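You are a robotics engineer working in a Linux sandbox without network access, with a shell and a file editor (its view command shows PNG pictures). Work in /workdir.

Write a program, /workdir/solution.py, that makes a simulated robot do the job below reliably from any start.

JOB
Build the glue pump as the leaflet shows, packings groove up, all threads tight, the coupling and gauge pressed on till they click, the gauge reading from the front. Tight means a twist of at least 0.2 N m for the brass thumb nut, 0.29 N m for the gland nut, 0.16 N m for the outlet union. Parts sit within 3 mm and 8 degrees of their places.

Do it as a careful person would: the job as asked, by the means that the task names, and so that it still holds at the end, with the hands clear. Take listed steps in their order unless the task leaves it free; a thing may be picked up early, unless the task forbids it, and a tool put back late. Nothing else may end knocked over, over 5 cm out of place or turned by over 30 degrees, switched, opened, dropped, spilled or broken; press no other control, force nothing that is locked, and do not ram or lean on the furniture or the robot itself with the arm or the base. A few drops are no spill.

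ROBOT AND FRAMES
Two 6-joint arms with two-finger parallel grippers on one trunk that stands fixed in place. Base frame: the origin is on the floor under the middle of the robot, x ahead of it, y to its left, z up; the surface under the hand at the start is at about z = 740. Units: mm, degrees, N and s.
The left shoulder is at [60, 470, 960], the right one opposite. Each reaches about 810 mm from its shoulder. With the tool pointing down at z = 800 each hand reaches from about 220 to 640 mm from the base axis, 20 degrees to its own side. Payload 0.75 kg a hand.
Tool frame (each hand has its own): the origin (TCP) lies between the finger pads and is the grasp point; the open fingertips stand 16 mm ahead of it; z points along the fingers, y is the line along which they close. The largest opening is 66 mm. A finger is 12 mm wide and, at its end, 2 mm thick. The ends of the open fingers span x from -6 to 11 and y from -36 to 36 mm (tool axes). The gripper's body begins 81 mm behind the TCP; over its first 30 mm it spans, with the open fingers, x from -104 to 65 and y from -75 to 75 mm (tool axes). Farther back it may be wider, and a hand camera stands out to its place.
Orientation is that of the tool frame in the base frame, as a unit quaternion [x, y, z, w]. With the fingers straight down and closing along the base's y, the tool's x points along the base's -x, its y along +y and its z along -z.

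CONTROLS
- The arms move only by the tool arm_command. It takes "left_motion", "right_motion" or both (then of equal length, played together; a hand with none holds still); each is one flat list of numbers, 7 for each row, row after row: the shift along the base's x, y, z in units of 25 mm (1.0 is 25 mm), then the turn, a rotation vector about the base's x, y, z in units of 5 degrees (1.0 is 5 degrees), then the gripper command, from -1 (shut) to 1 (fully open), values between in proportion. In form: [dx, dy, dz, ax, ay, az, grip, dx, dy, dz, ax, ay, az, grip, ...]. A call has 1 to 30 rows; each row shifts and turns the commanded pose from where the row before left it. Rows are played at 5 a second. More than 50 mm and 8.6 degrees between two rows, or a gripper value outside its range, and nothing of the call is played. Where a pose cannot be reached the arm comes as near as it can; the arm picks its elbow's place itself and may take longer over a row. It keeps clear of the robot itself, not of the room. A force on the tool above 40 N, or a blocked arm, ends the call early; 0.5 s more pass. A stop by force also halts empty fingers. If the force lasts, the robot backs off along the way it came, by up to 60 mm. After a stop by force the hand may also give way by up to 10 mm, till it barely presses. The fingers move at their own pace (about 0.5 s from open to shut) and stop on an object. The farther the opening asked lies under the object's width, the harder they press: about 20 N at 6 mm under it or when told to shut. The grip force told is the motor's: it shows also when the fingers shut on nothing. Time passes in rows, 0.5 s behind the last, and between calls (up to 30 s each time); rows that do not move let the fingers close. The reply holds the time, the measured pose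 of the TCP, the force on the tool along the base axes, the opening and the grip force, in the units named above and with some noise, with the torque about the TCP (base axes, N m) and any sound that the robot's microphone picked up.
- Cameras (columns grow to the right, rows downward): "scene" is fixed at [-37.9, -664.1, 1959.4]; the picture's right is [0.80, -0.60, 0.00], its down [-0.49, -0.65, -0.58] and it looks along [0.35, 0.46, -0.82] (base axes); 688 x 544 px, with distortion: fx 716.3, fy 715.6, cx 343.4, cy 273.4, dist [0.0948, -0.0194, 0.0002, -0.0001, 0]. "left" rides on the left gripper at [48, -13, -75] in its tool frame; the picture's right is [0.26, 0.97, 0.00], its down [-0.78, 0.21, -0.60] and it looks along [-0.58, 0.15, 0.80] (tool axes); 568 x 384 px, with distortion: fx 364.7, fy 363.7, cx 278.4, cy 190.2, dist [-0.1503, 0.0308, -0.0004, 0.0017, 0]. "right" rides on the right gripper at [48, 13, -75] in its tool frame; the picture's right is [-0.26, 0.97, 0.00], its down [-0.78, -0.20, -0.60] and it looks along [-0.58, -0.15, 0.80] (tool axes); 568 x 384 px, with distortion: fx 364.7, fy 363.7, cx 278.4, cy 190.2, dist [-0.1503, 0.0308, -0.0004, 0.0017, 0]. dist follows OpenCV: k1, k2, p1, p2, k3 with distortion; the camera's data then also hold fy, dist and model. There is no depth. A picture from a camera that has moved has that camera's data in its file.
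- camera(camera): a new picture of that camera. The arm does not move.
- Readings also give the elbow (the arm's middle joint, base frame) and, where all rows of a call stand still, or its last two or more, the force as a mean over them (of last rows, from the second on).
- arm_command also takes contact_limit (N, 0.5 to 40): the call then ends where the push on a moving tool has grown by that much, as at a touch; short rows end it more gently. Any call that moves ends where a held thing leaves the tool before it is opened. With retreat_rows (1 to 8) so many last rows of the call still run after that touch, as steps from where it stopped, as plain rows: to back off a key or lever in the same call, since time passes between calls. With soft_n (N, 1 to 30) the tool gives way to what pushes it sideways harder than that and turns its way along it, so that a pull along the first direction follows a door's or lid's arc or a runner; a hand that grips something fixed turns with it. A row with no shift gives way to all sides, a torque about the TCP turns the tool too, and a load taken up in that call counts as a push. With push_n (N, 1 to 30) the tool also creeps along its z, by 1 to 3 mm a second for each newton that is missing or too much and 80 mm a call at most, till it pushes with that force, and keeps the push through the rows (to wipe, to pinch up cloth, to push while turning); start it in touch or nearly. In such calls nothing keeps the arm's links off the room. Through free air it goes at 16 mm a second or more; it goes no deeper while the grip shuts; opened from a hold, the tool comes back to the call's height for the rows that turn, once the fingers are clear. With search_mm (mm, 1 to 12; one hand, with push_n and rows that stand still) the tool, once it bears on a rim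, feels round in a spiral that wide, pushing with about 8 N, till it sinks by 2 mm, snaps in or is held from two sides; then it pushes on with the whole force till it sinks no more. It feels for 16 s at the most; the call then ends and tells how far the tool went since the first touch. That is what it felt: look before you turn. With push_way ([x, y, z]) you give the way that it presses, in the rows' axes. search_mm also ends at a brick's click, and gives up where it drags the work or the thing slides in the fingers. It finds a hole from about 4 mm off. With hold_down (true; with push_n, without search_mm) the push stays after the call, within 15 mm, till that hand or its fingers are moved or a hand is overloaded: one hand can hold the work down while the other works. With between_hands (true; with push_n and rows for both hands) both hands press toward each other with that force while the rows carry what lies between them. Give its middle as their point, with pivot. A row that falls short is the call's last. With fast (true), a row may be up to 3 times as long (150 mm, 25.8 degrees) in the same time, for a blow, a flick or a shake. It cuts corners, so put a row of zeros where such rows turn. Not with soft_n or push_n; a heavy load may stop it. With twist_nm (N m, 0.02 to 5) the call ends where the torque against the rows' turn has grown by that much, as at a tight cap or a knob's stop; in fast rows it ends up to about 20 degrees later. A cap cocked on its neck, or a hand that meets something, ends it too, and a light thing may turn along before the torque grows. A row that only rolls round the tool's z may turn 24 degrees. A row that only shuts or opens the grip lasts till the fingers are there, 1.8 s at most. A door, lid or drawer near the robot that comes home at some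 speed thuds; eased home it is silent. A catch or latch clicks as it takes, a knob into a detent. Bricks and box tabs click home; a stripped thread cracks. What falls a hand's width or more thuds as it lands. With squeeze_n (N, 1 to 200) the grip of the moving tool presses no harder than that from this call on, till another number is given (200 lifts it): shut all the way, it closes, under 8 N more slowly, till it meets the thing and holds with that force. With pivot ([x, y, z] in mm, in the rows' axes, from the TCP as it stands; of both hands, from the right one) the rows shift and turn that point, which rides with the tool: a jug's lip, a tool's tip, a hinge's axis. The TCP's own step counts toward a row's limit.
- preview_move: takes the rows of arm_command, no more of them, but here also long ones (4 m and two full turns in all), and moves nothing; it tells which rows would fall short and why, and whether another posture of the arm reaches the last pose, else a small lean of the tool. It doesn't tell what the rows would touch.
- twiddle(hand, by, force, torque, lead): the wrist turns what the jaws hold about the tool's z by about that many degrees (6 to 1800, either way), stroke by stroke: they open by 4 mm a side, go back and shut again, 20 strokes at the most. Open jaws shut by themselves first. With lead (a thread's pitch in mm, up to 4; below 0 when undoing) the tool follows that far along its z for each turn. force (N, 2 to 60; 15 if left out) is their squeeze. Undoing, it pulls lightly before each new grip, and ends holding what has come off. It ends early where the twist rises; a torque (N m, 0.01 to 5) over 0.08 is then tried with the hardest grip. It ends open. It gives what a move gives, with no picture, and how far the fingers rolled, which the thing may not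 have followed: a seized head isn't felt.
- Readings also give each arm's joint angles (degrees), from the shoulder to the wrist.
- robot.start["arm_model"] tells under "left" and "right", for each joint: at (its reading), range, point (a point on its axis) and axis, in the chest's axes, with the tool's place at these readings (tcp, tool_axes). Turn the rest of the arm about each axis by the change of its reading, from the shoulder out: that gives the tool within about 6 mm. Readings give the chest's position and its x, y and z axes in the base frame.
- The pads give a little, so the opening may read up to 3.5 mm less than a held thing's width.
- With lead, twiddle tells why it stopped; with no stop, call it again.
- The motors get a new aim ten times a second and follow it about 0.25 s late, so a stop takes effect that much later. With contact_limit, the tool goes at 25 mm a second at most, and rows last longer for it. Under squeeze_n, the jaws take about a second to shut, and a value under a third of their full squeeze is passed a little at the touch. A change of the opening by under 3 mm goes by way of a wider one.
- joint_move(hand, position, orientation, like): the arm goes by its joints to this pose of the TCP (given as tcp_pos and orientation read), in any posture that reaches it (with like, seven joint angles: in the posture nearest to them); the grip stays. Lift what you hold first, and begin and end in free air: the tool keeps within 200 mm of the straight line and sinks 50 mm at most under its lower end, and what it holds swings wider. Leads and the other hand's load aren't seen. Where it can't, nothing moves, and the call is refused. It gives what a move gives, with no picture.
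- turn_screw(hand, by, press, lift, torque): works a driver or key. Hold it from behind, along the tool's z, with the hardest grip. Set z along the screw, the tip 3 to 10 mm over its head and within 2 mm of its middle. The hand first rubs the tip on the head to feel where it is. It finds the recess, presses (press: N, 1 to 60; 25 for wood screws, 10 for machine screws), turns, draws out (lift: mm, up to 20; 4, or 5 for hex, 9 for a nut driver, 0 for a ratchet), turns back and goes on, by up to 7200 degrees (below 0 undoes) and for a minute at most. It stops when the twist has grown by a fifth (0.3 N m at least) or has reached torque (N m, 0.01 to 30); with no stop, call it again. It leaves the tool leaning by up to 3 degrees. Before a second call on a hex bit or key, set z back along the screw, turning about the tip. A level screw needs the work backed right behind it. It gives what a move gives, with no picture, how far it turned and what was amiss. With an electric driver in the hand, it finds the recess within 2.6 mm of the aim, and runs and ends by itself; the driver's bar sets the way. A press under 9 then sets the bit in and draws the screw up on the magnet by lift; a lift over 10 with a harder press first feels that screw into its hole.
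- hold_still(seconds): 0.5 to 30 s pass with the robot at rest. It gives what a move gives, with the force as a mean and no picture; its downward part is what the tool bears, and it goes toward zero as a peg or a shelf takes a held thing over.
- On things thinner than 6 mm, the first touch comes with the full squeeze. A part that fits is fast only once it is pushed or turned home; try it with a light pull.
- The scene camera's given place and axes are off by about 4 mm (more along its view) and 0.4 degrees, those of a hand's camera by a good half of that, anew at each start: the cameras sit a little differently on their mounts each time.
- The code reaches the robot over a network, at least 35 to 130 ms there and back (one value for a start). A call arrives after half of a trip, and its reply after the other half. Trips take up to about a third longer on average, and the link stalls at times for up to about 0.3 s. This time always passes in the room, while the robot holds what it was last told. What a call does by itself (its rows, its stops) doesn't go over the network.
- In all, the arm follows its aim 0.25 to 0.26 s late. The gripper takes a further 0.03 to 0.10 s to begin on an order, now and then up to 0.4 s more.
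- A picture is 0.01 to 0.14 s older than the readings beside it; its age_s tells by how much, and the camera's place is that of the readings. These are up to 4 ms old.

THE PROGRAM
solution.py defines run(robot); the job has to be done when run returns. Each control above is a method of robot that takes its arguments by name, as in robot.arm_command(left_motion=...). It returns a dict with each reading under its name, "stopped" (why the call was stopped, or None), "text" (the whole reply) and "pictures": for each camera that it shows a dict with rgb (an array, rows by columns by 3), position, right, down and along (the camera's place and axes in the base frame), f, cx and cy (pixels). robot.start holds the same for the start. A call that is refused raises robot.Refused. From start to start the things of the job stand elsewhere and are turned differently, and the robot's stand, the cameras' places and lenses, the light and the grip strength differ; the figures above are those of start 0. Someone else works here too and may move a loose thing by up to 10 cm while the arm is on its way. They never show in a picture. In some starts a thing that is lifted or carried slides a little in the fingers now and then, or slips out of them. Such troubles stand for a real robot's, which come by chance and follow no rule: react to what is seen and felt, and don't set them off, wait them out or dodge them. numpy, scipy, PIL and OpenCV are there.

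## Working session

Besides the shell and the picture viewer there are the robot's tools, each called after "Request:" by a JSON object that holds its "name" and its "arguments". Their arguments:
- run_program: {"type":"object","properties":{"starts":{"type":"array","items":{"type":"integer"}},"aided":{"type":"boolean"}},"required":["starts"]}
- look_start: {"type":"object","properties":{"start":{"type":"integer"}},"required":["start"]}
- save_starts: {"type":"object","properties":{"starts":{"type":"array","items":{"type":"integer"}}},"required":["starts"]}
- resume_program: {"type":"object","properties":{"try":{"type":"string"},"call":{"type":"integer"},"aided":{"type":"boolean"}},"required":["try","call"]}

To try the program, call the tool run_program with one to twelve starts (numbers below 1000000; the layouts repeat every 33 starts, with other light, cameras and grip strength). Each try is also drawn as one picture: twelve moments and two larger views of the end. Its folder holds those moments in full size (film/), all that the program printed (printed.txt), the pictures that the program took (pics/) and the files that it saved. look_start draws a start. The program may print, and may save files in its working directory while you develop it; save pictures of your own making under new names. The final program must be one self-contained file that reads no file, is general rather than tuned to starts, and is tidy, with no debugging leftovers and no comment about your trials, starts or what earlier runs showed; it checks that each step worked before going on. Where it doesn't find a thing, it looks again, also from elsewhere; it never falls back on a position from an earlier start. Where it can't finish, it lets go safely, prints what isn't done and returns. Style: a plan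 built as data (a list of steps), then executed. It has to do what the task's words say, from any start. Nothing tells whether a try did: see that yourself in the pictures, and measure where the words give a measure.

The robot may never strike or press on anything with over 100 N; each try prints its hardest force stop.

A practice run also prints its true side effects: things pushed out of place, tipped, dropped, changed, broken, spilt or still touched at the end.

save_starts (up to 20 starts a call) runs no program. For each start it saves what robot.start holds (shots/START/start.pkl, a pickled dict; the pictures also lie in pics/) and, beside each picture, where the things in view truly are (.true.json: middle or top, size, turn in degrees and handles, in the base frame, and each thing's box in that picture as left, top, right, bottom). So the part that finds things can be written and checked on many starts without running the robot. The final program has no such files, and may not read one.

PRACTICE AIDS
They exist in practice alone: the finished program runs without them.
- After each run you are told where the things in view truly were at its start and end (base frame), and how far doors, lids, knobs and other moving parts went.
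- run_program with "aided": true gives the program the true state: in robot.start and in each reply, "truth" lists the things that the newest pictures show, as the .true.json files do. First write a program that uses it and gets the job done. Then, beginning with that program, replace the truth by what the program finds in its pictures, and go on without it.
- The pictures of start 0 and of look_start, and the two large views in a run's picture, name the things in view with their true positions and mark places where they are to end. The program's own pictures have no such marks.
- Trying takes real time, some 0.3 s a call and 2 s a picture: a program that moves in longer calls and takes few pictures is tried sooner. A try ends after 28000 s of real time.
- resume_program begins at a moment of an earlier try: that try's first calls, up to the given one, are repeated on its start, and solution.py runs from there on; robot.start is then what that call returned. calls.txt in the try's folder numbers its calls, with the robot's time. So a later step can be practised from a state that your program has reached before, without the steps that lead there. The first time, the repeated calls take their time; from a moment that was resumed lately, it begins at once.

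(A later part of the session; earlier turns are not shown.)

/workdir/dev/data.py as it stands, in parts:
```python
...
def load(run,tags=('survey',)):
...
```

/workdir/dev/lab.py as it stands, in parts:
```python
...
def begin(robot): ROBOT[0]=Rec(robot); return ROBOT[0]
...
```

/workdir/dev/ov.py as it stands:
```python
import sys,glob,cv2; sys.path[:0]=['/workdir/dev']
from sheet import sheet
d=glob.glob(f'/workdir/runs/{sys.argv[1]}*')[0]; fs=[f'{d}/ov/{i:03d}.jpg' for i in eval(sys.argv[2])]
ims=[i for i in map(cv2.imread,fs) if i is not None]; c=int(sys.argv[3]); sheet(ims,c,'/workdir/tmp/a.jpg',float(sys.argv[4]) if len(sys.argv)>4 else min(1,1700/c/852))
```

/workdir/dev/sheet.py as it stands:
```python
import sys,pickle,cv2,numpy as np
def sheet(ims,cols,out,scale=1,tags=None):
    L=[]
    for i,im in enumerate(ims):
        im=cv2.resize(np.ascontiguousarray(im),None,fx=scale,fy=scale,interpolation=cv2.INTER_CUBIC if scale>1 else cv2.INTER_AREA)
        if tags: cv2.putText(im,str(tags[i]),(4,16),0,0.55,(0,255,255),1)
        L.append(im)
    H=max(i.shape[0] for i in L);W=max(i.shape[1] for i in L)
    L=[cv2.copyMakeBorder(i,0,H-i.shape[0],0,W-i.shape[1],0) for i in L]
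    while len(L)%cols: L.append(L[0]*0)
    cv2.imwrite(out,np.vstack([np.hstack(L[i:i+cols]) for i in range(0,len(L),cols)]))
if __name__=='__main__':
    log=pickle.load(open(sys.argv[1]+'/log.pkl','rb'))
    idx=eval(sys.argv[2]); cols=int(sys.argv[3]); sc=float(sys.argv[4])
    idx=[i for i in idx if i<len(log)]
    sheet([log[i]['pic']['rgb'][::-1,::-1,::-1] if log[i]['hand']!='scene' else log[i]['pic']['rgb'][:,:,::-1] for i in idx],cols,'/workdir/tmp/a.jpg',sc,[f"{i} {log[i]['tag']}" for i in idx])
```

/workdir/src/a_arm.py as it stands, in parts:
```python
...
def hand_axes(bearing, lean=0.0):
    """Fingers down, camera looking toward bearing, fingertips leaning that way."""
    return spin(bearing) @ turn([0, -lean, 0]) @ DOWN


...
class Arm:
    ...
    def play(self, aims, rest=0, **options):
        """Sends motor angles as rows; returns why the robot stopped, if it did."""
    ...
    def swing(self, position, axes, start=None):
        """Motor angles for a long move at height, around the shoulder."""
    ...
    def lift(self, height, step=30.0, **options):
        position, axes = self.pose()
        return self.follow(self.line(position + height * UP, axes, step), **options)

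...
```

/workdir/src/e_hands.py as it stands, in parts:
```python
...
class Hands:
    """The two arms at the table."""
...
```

```bash
cd /workdir; cat runs/021_start19/notes.txt; grep twiddle runs/021_start19/replies.txt; python3 dev/ov.py 021 "range(1,13)" 4
```

```text
203 plan  kind=top casting arm=left lean=0 cost=(np.float64(0.9558501483888737), np.int64(276), np.int64(36)) relay=None least=-24.04
206 pick [top casting [513.1 483.2 740.0] s0.43 v0.95] moved=[-0.2  0.6 -0.0] yaw=123.81 #1
208 trim  miss=[2.7 0.2] step=[ -3.0 -78.0] lead=[  1.0 -39.0]
209 trim  miss=[-1.9 -0.4] step=[13.0 55.0] lead=[-22.0 -47.0]
212 grip  opening=35.30 force=20.70 miss=[-2.5  0.0 -1.2]
216 held [top casting [370.9 112.8 916.3] s0.59 v0.40] moved=[-0.2  0.4  0.1] tilt=[ 0.4 -1.1 -0.5] #2
216 target [pump [380.4 102.6 740.0] s0.43 v0.19] [top casting [370.9 112.8 916.3] s0.00 v0.00] df=[ 0.5 -0.7 -0.0] #3
218 trim  miss=[1.7 0.5] step=[-40.0 -17.0] lead=[-70.0 -12.0]
219 trim  miss=[0.6 3.0] step=[-59.0  45.0] lead=[-63.0  25.0]
220 trim  miss=[-0.7  1.5] step=[-11.0  37.0] lead=[-53.0 -26.0]
221 trim  miss=[ 0.7 -1.9] step=[ 16.0 -45.0] lead=[-40.0  -3.0]
222 trim  miss=[-0.4  0.5] step=[-1.0 16.0] lead=[-40.0 -56.0]
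222 rod  d=[-1.5  1.6 72.1] F=[-7.5  8.9 -2.6] T=[0.23, 0.21, 0.01] op=35.30 stop=None
223 above  d=[-1.0  0.8 28.0] F=[ 1.5 -2.9  4.5] T=[0.31, 0.11, -0.01] op=35.30 stop=None
224 trim  miss=[ 1.0 -0.8] step=[ -5.0 -31.0] lead=[-13.0  -3.0]
225 trim  miss=[ 0.8 -0.6] step=[ -4.0 -23.0] lead=[-11.0 -14.0]
226 trim  miss=[ 0.3 -0.8] step=[  8.0 -18.0] lead=[-11.0  -9.0]
227 trim  miss=[-1.3 -0.6] step=[34.0  9.0] lead=[-38.0 -13.0]
228 trim  miss=[-0.9 -0.9] step=[31.0 -2.0] lead=[-37.0  -3.0]
228 trim  d=[ 0.3 -0.0 23.3] F=[-1.0  0.9  1.7] T=[0.15, 0.26, 0.06] op=35.30 stop=None
229 down  d=[ 0.9 -0.4  2.5] F=[ 3.4 -3.6  9.2] T=[0.35, 0.3, 0.12] op=35.30 stop=None
230 push  d=[ 0.1 -0.1 -2.3] F=[ 6.2 -6.7 12.7] T=[0.37, 0.08, 0.24] op=35.30 stop=None
235 after [top casting [379.9 102.7 829.6] s0.48 v0.79] d=[-0.5  0.0 -1.4] truth=[('orange ga', [384.0, 101.0, 826.0], 0, -11.0), ('pump pist', [384.0, 101.0, 852.0], 0, -7.0), ('top casti', [377.0, 113.0, 851.0], 0, 28.0)] #4
235 checkpoint casting  
235 plan  kind=thumb nut arm=left lean=8 cost=(np.float64(10.622531575554689), np.int64(288), np.int64(60)) relay=None least=-14.38
239 pick [thumb nut [293.4 -28.8 740.0] s0.85 v1.00] moved=[ 0.4  1.4 -0.0] yaw=-0.00 #5
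241 trim  miss=[ 1.1 -1.9] step=[ -7.0 -64.0] lead=[  2.0 -17.0]
242 trim  miss=[0.2 1.4] step=[-29.0  34.0] lead=[-5.0 -9.0]
245 grip  opening=26.00 force=20.70 miss=[-0.3  1.3 -0.5]
249 held [thumb nut [418.1 116.0 902.1] s0.71 v0.75] moved=[0.1 0.4 1.1] tilt=[ 0.0 -0.8 -0.0] #6
249 target [pump [382.4 103.4 740.0] s0.37 v0.29] [thumb nut [418.1 116.0 902.1] s0.00 v0.00] df=[ 2.0  0.8 -0.0] #7
251 trim  miss=[ 1.1 -1.9] step=[ 15.0 -55.0] lead=[-31.0 -14.0]
252 trim  miss=[-1.4  0.3] step=[22.0 31.0] lead=[-29.0 -25.0]
253 trim  miss=[-0.7 -0.6] step=[26.0  2.0] lead=[-22.0  -3.0]
254 trim  miss=[-0.9  0.4] step=[10.0 24.0] lead=[-11.0 -31.0]
255 trim  miss=[-0.6 -0.5] step=[22.0  3.0] lead=[-39.0   7.0]
255 trim  d=[ 0.2 -1.9 13.0] F=[-3.6  3.9  1.5] T=[-0.1, 0.04, 0.09] op=26.00 stop=None
256 down  d=[ 3.5 -2.9 11.1] F=[ 4.7 -3.4 11.0] T=[0.17, 0.31, 0.02] op=26.00 stop=None
257 push  d=[ 1.8 -1.6  4.5] F=[10.5 -9.9 16.4] T=[0.13, 0.31, 0.02] op=25.60 stop=None
258 on  roll=14.30 truth=[('brass thu', [445.0, 98.0, 863.0], 33, -156.0)] #8
258 checkpoint nut_on  
259 twiddle  d=[-1.0  6.2 -9.9] F=[ 2.9 -2.5  4.3] T=[-0.1, -0.11, -0.01] op=40.70 stop=None
260 tw  roll=-75.90 truth=[('brass thu', [442.0, 99.0, 862.0], 0, 108.0)] #9
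261 twiddle  d=[ 4.2  4.5 -9.9] F=[ 5.5 -2.7 -1.1] T=[-0.19, -0.11, 0.12] op=23.90 stop=the jaws are shut, and hold nothing
262 tw  roll=-75.80 truth=[('brass thu', [442.0, 99.0, 862.0], 0, 114.0)] #10
263 twiddle  d=[-1.7  0.0 -4.9] F=[14.7 -8.8  6.5] T=[0.2, 0.34, 0.09] op=26.20 stop=the arm has no room for the strokes
264 tw  roll=-175.30 truth=[('brass thu', [442.0, 99.0, 861.0], 0, 21.0)] #11
259 twiddle {'hand': 'left', 'by': 90, 'lead': 1.25, 'torque': 0.3} t=380.1 fingers rolled: 90.0 | strokes: 2
261 twiddle {'hand': 'left', 'by': 270, 'lead': 1.25, 'torque': 0.3} t=389.5 fingers rolled: 0.0 | strokes: 0 | stopped: the jaws are shut, and hold nothing
263 twiddle {'hand': 'left', 'by': 720, 'lead': 1.25, 'torque': 0.3} t=421.2 fingers rolled: 63.0 | strokes: 4 | stopped: the arm has no room for the strokes[ WARN:0@0.031] global loadsave.cpp:275 findDecoder imread_('/workdir/runs/021_start19/ov/012.jpg'): can't open/read file: check file path/integrity
```

View /workdir/tmp/a.jpg

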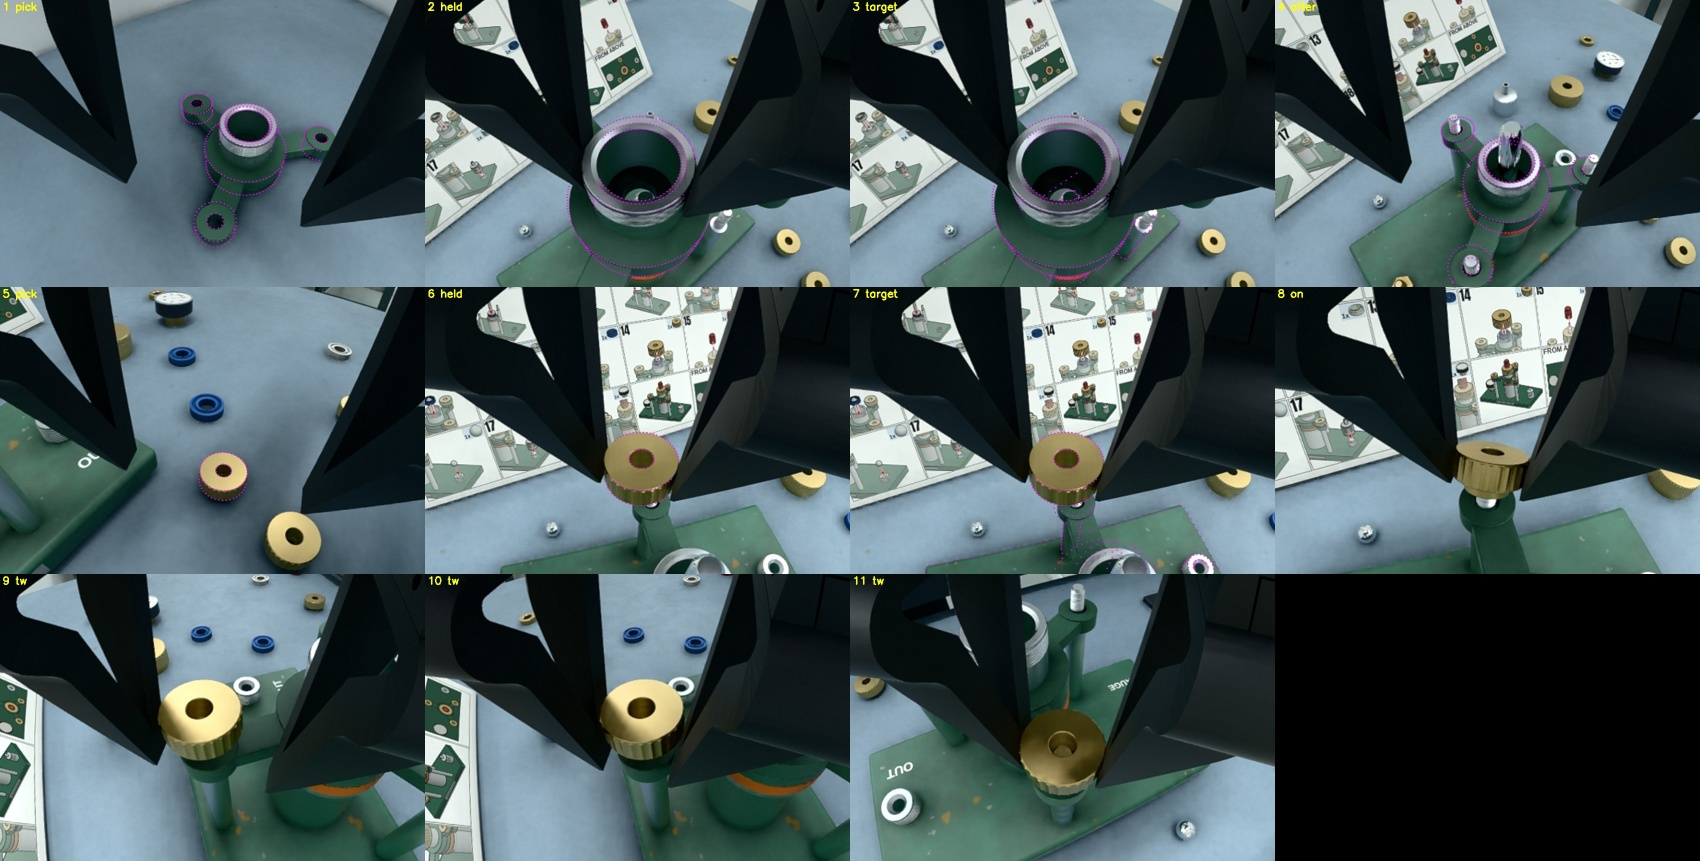

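```bash
cd /workdir && cat > solution.py <<'EOF'
import sys; sys.path[:0]=['/workdir/dev','/workdir/src']
from x import *
import pickle
def run(robot):
    robot=lab.begin(robot); H=Hands(robot); arm=H.arms[0]; out=[]
    arm.go(arm.swing(np.array([390,140,960.]),hand_axes(-30,0)),rest=2); arm.lift(-50)
    for j,d in enumerate((0.04,0.15,0.08,0.08,0.08,0.1)):
        for s in [1]*22+[-1]*32:
            a=arm.aim.copy(); a[j]+=s*d; arm.play([a]); out.append((j,arm.aim.copy(),arm.joints.copy(),np.array(arm.reply['left_joint angles']),arm.reply['left_contact_force'],arm.reply['left_wrist_torque']))
    pickle.dump(out,open('steps.pkl','wb'))
EOF
```

```text
(no output)
```

Request:
{"name": "run_program", "arguments": {"starts": [19,3], "aided": true}}

```text
start 19: the program ran to its end; ended at 257 s after 326 calls; force stops 0; side effects: none; picture: runs/022_start19/film.png
truly, at the start (base frame, mm): pump foot middle [397.0, 100.0, 800.0], turned -91.0 degrees; ceramic valve seat middle [217.0, 198.0, 748.0], turned -48.0 degrees; large steel ball middle [413.0, 657.0, 749.0], turned -103.0 degrees; brass ball cage middle [277.0, 220.0, 757.0], turned 3.0 degrees; pump cylinder middle [348.0, 336.0, 778.0], turned -75.0 degrees; orange gasket middle [452.0, 314.0, 744.0], turned 13.0 degrees; pump piston middle [291.0, 506.0, 790.0], turned 47.0 degrees; top casting middle [507.0, 471.0, 761.0], turned 124.0 degrees; support ring middle [539.0, -250.0, 744.0], turned -77.0 degrees; blue packing middle [403.0, -132.0, 744.0], turned -72.0 degrees; white packing middle [277.0, -245.0, 744.0], turned -116.0 degrees; blue packing middle [341.0, -83.0, 744.0], turned -111.0 degrees; small steel ball middle [490.0, 175.0, 747.0], turned 104.0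 degrees; brass thumb nut middle [247.0, -18.0, 747.0], turned -84.0 degrees; brass thumb nut middle [241.0, -141.0, 747.0], turned 16.0 degrees; brass thumb nut middle [297.0, -32.0, 747.0], turned 164.0 degrees
truly, at the end (base frame, mm): pump foot middle [397.0, 100.0, 800.0], turned -91.0 degrees; ceramic valve seat middle [217.0, 198.0, 748.0], turned -48.0 degrees; large steel ball middle [413.0, 657.0, 749.0], turned -103.0 degrees; brass ball cage middle [277.0, 220.0, 757.0], turned 3.0 degrees; pump cylinder middle [348.0, 336.0, 778.0], turned -75.0 degrees; orange gasket middle [452.0, 314.0, 744.0], turned 13.0 degrees; pump piston middle [291.0, 506.0, 790.0], turned 47.0 degrees; top casting middle [507.0, 471.0, 761.0], turned 124.0 degrees; support ring middle [539.0, -250.0, 744.0], turned -77.0 degrees; blue packing middle [403.0, -132.0, 744.0], turned -72.0 degrees; white packing middle [277.0, -245.0, 744.0], turned -116.0 degrees; blue packing middle [341.0, -83.0, 744.0], turned -111.0 degrees; small steel ball middle [490.0, 175.0, 747.0], turned 104.0 degrees; brass thumb nut middle [247.0, -18.0, 747.0], turned -84.0 degrees; brass thumb nut middle [241.0, -141.0, 747.0], turned 16.0 degrees; brass thumb nut middle [297.0, -32.0, 747.0], turned 164.0 degrees

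start 3: the program ran to its end; ended at 259 s after 326 calls; force stops 0; side effects: none; picture: runs/022_start3/film.png
truly, at the start (base frame, mm): pump foot middle [444.0, 59.0, 800.0], turned -73.0 degrees; ceramic valve seat middle [278.0, 416.0, 748.0], turned -147.0 degrees; large steel ball middle [392.0, 298.0, 749.0], turned 85.0 degrees; brass ball cage middle [385.0, 542.0, 757.0], turned 109.0 degrees; pump cylinder middle [253.0, 64.0, 778.0], turned 81.0 degrees; orange gasket middle [277.0, 156.0, 744.0], turned 37.0 degrees; pump piston middle [341.0, 446.0, 790.0], turned 174.0 degrees; top casting middle [500.0, 300.0, 761.0], turned -50.0 degrees; support ring middle [308.0, -29.0, 744.0], turned 67.0 degrees; blue packing middle [325.0, -185.0, 744.0], turned 15.0 degrees; white packing middle [377.0, -260.0, 744.0], turned -89.0 degrees; blue packing middle [332.0, -241.0, 744.0], turned -101.0 degrees; brass thumb nut middle [538.0, -106.0, 747.0], turned 95.0 degrees; brass thumb nut middle [409.0, -370.0, 747.0], turned 103.0 degrees; brass thumb nut middle [288.0, -384.0, 747.0], turned 165.0 degrees; gland nut middle [455.0, -125.0, 751.0], turned 75.0 degrees
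truly, at the end (base frame, mm): pump foot middle [444.0, 59.0, 800.0], turned -73.0 degrees; ceramic valve seat middle [278.0, 416.0, 748.0], turned -147.0 degrees; large steel ball middle [392.0, 298.0, 749.0], turned 85.0 degrees; brass ball cage middle [385.0, 542.0, 757.0], turned 109.0 degrees; pump cylinder middle [253.0, 64.0, 778.0], turned 81.0 degrees; orange gasket middle [277.0, 156.0, 744.0], turned 37.0 degrees; pump piston middle [341.0, 446.0, 790.0], turned 174.0 degrees; top casting middle [500.0, 300.0, 761.0], turned -50.0 degrees; support ring middle [308.0, -29.0, 744.0], turned 67.0 degrees; blue packing middle [325.0, -185.0, 744.0], turned 15.0 degrees; white packing middle [377.0, -260.0, 744.0], turned -89.0 degrees; blue packing middle [332.0, -241.0, 744.0], turned -101.0 degrees; brass thumb nut middle [538.0, -106.0, 747.0], turned 95.0 degrees; brass thumb nut middle [409.0, -370.0, 747.0], turned 103.0 degrees; brass thumb nut middle [288.0, -384.0, 747.0], turned 165.0 degrees; gland nut middle [455.0, -125.0, 751.0], turned 75.0 degrees
```

```bash
cd /workdir; cat > tmp/st.py <<'EOF'
import pickle,glob,numpy as np
np.set_printoptions(suppress=True,precision=2,linewidth=250)
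for f in sorted(glob.glob('runs/022*/steps.pkl')):
    o=pickle.load(open(f,'rb')); print(f)
    for j in range(6):
        r=[x for x in o if x[0]==j]; a=np.array([x[1][j] for x in r]); q=np.array([x[2][j] for x in r])
        print(j,'q   ',' '.join(f'{int(round(100*v)):4d}' for v in q-q[0])); print(j,'lead',' '.join(f'{int(round(100*v)):4d}' for v in a-q))
EOF
python3 tmp/st.py
```

```text
runs/022_start19/steps.pkl
0 q       0   -1    1    7    9   11   12   13   20   21   29   31   31   40   42   43   43   57   63   71   73   74   74   76   77   77   77   77   77   77   77   77   74   61   60   60   51   50   37   36   29   25   23   23   17   18   14   14   13    9    4   -1   -2   -3
0 lead    8   14   15   13   15   17   20   23   20   23   19   22   25   21   22   26   29   19   17   13   15   19   15    8    4    0   -5   -9  -12  -16  -20  -24  -26  -17  -20  -24  -18  -22  -12  -16  -12  -13  -14  -18  -16  -22  -22  -25  -29  -29  -28  -27  -30  -33
1 q       0    1    3    4   22   25   35   56   74   89   94  138  145  149  194  197  200  202  230  243  255  299  300  302  303  303  302  302  303  304  302  299  297  297  293  291  288  281  272  225  221  218  208  204  167  165  160  123  120   90   83   66   60   45
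1 lead   16   30   43   56   54   66   71   64   61   61   72   42   50   62   32   44   55   68   55   58   61   31   15   -1  -18  -32  -47  -62  -77  -94 -106 -119 -131 -146 -157 -171 -183 -190 -197 -164 -176 -188 -192 -204 -181 -195 -204 -182 -195 -179 -188 -185 -194 -194
2 q       0   19   26   37   38   41   42   48   68   69   78  102  104  112  113  108  108  122  127  152  155  155  153  154  154  152  146  141  137  133  127  125  111  102  101  100  101   80   79   35   33   31   28   29   28   25   23    1   -1   -9  -16  -20  -26  -70
2 lead  -37  -48  -47  -50  -43  -38  -31  -29  -41  -34  -35  -51  -45  -45  -38  -25  -17  -23  -20  -37  -31  -24  -30  -39  -46  -53  -55  -57  -62  -66  -68  -74  -68  -67  -74  -81  -90  -77  -83  -47  -54  -60  -65  -74  -81  -86  -92  -78  -84  -84  -85  -89  -91  -55
3 q       0    0    0   50   50   50   50   50   50   50   50   51   91  100  100  101  101   98  118  118  119  119  119  119  120  119  119  119  119  119   98   98   98   98   78   78   78   58   58   57   40   40   41   21   21   10   10    9   -9  -10  -29  -31  -50  -51
3 lead   29   37   45    3   11   19   27   35   43   51   59   67   34   33   41   48   56   67   55   63   70   78   70   62   53   46   38   30   22   14   27   19   11    3   15    7   -1   11    3   -4    5   -3  -12    0   -8   -5  -12  -20   -9  -17   -6  -12   -1   -8
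4 q       0    1    2   32   38   38   39   39   71   72   71   73  112  111  112  112  139  140  140  141  160  160  160  160  166  168  172  171  169  141  137  137  136   96   98   96  101   70   59   60   58   62   21   18   18   21   19  -17  -16  -20  -17  -17  -52  -62
4 lead   25   31   39   16   19   27   34   41   17   25   34   40    9   18   25   33   13   21   29   36   25   33   25   16    3   -7  -19  -26  -33  -12  -16  -24  -32    0   -9  -16  -28   -5   -3  -11  -18  -30    4   -1   -9  -20  -27    2   -7  -11  -23  -30   -3   -2
5 q       0    0    0    0   50   60   60   60   60   60   60   70  120  130  130  130  130  160  170  170  170  190  190  190  190  190  190  160  160  160  160  160  160  140  140  100   90   60   60   60   60   60   30   30   30   30    0    0    0  -70  -70  -70  -70 -100
5 lead  -24  -14   -4    6  -34  -34  -24  -14   -4    6   16   16  -24  -24  -14   -4    6  -14  -14   -4    6   -4  -14  -24  -34  -44  -54  -34  -44  -54  -64  -74  -84  -74  -84  -54  -54  -34  -44  -54  -64  -74  -54  -64  -74  -84  -64  -74  -84  -24  -34  -44  -54  -34
runs/022_start3/steps.pkl
0 q       0    1    4    4    9   14   20   20   22   23   27   27   41   41   41   46   52   53   59   60   75   76   79   79   78   78   78   70   67   64   59   52   47   44   41   39   36   28   27   24   20   20   16   10   10    9   10    2   -5   -5  -13  -14  -21  -24
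0 lead    7   10   12   15   14   13   11   15   17   20   21   24   15   18   22   21   19   22   20   23   12   16    8    4    1   -3   -7   -2   -4   -5   -4   -1    0    0   -1   -4   -5   -1   -4   -4   -5   -9   -9   -7  -10  -13  -18  -15  -12  -15  -12  -14  -12  -13
1 q       0    1   17   21   23   56   61   64   76   74  119  140  156  173  176  176  214  217  264  265  266  265  266  268  267  267  265  266  266  266  267  266  266  265  264  261  260  259  241  228  224  221  167  166  160  155  124  112  109   64   62   59   54   14
1 lead   22   36   36   46   59   41   52   64   66   83   53   48   47   45   56   71   49   61   28   43   57   73   56   40   26   10   -3  -19  -33  -49  -64  -79  -94 -107 -121 -134 -148 -161 -159 -160 -172 -184 -144 -158 -167 -178 -161 -165 -177 -147 -160 -172 -182 -157
2 q       0    3   42   38   38   38   40   41   49   65   66   96  101   99  100  105  114  149  151  151  155  165  163  151  150  150  150  148  126  120   89   62   77   76   76   75   58   47   43   38   36   37   36   35    2   -2  -33  -35  -37  -41  -45  -64  -63  -85
2 lead  -77  -72 -103  -91  -83  -75  -69  -62  -62  -70  -64  -86  -82  -73  -65  -62  -64  -90  -84  -76  -73  -74  -81  -76  -83  -91  -99 -105  -91  -93  -70  -51  -74  -82  -89  -97  -87  -84  -88  -91  -97 -106 -113 -120  -95  -99  -77  -83  -89  -92  -97  -85  -94  -81
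3 q       0    0    1   -2   -1   -1   29   70   70   70   79   80   80   78   79  119  119  120  120  120  120  160  169  168  159  159  159  159  159  109  109  109  109  108  111   70   60   61   60   60   60   51   49   -1   -1   -1   -1    0   -1   -1  -42  -42  -42  -42
3 lead   -6    2    9   20   27   35   13  -20  -12   -4   -5    2   10   20   27   -5    3   10   18   26   34    2  -15  -22  -21  -29  -37  -45  -53  -11  -19  -27  -35  -42  -53  -20  -19  -27  -35  -43  -50  -49  -55  -13  -22  -30  -38  -46  -54  -61  -29  -37  -44  -52
4 q       0    0    0    1    7   47   47   47   87   90   88   88   89   89  131  139  138  138  138  138  201  200  199  203  203  201  198  198  190  152  147  146  144  147  146  147  147  140   67   68   68   66   29   29   25   25   24   -3   -3   -3   -3  -33  -36  -37
4 lead   59   67   75   82   84   52   60   68   36   41   51   59   66   74   40   40   49   57   65   73   18   27   20    8    0   -7  -11  -19  -20   11    8    1   -6  -17  -23  -32  -40  -41   23   15    6    0   30   21   18   10    3   21   14    6   -2   19   15    8
5 q       0    0    0   50   50   50   50   50   90  100  100  100  100  140  160  160  160  160  210  210  210  210  210  210  210  210  210  180  170  160  160  160  140  140  140  140  140  110  110   60   50   50    0    0    0    0  -20  -20  -20  -20  -20  -50  -50  -50
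5 lead    4   14   24  -16   -6    4   14   24   -6   -6    4   14   24   -6  -16   -6    4   14  -26  -16   -6    4   -6  -16  -26  -36  -46  -26  -26  -26  -36  -46  -36  -46  -56  -66  -76  -56  -66  -26  -26  -36    4   -6  -16  -26  -16  -26  -36  -46  -56  -36  -46  -56
```

```bash
cd /workdir && python3 dev/ov.py 021 "[4,7]" 2 1.0
```

```text
(no output)
```

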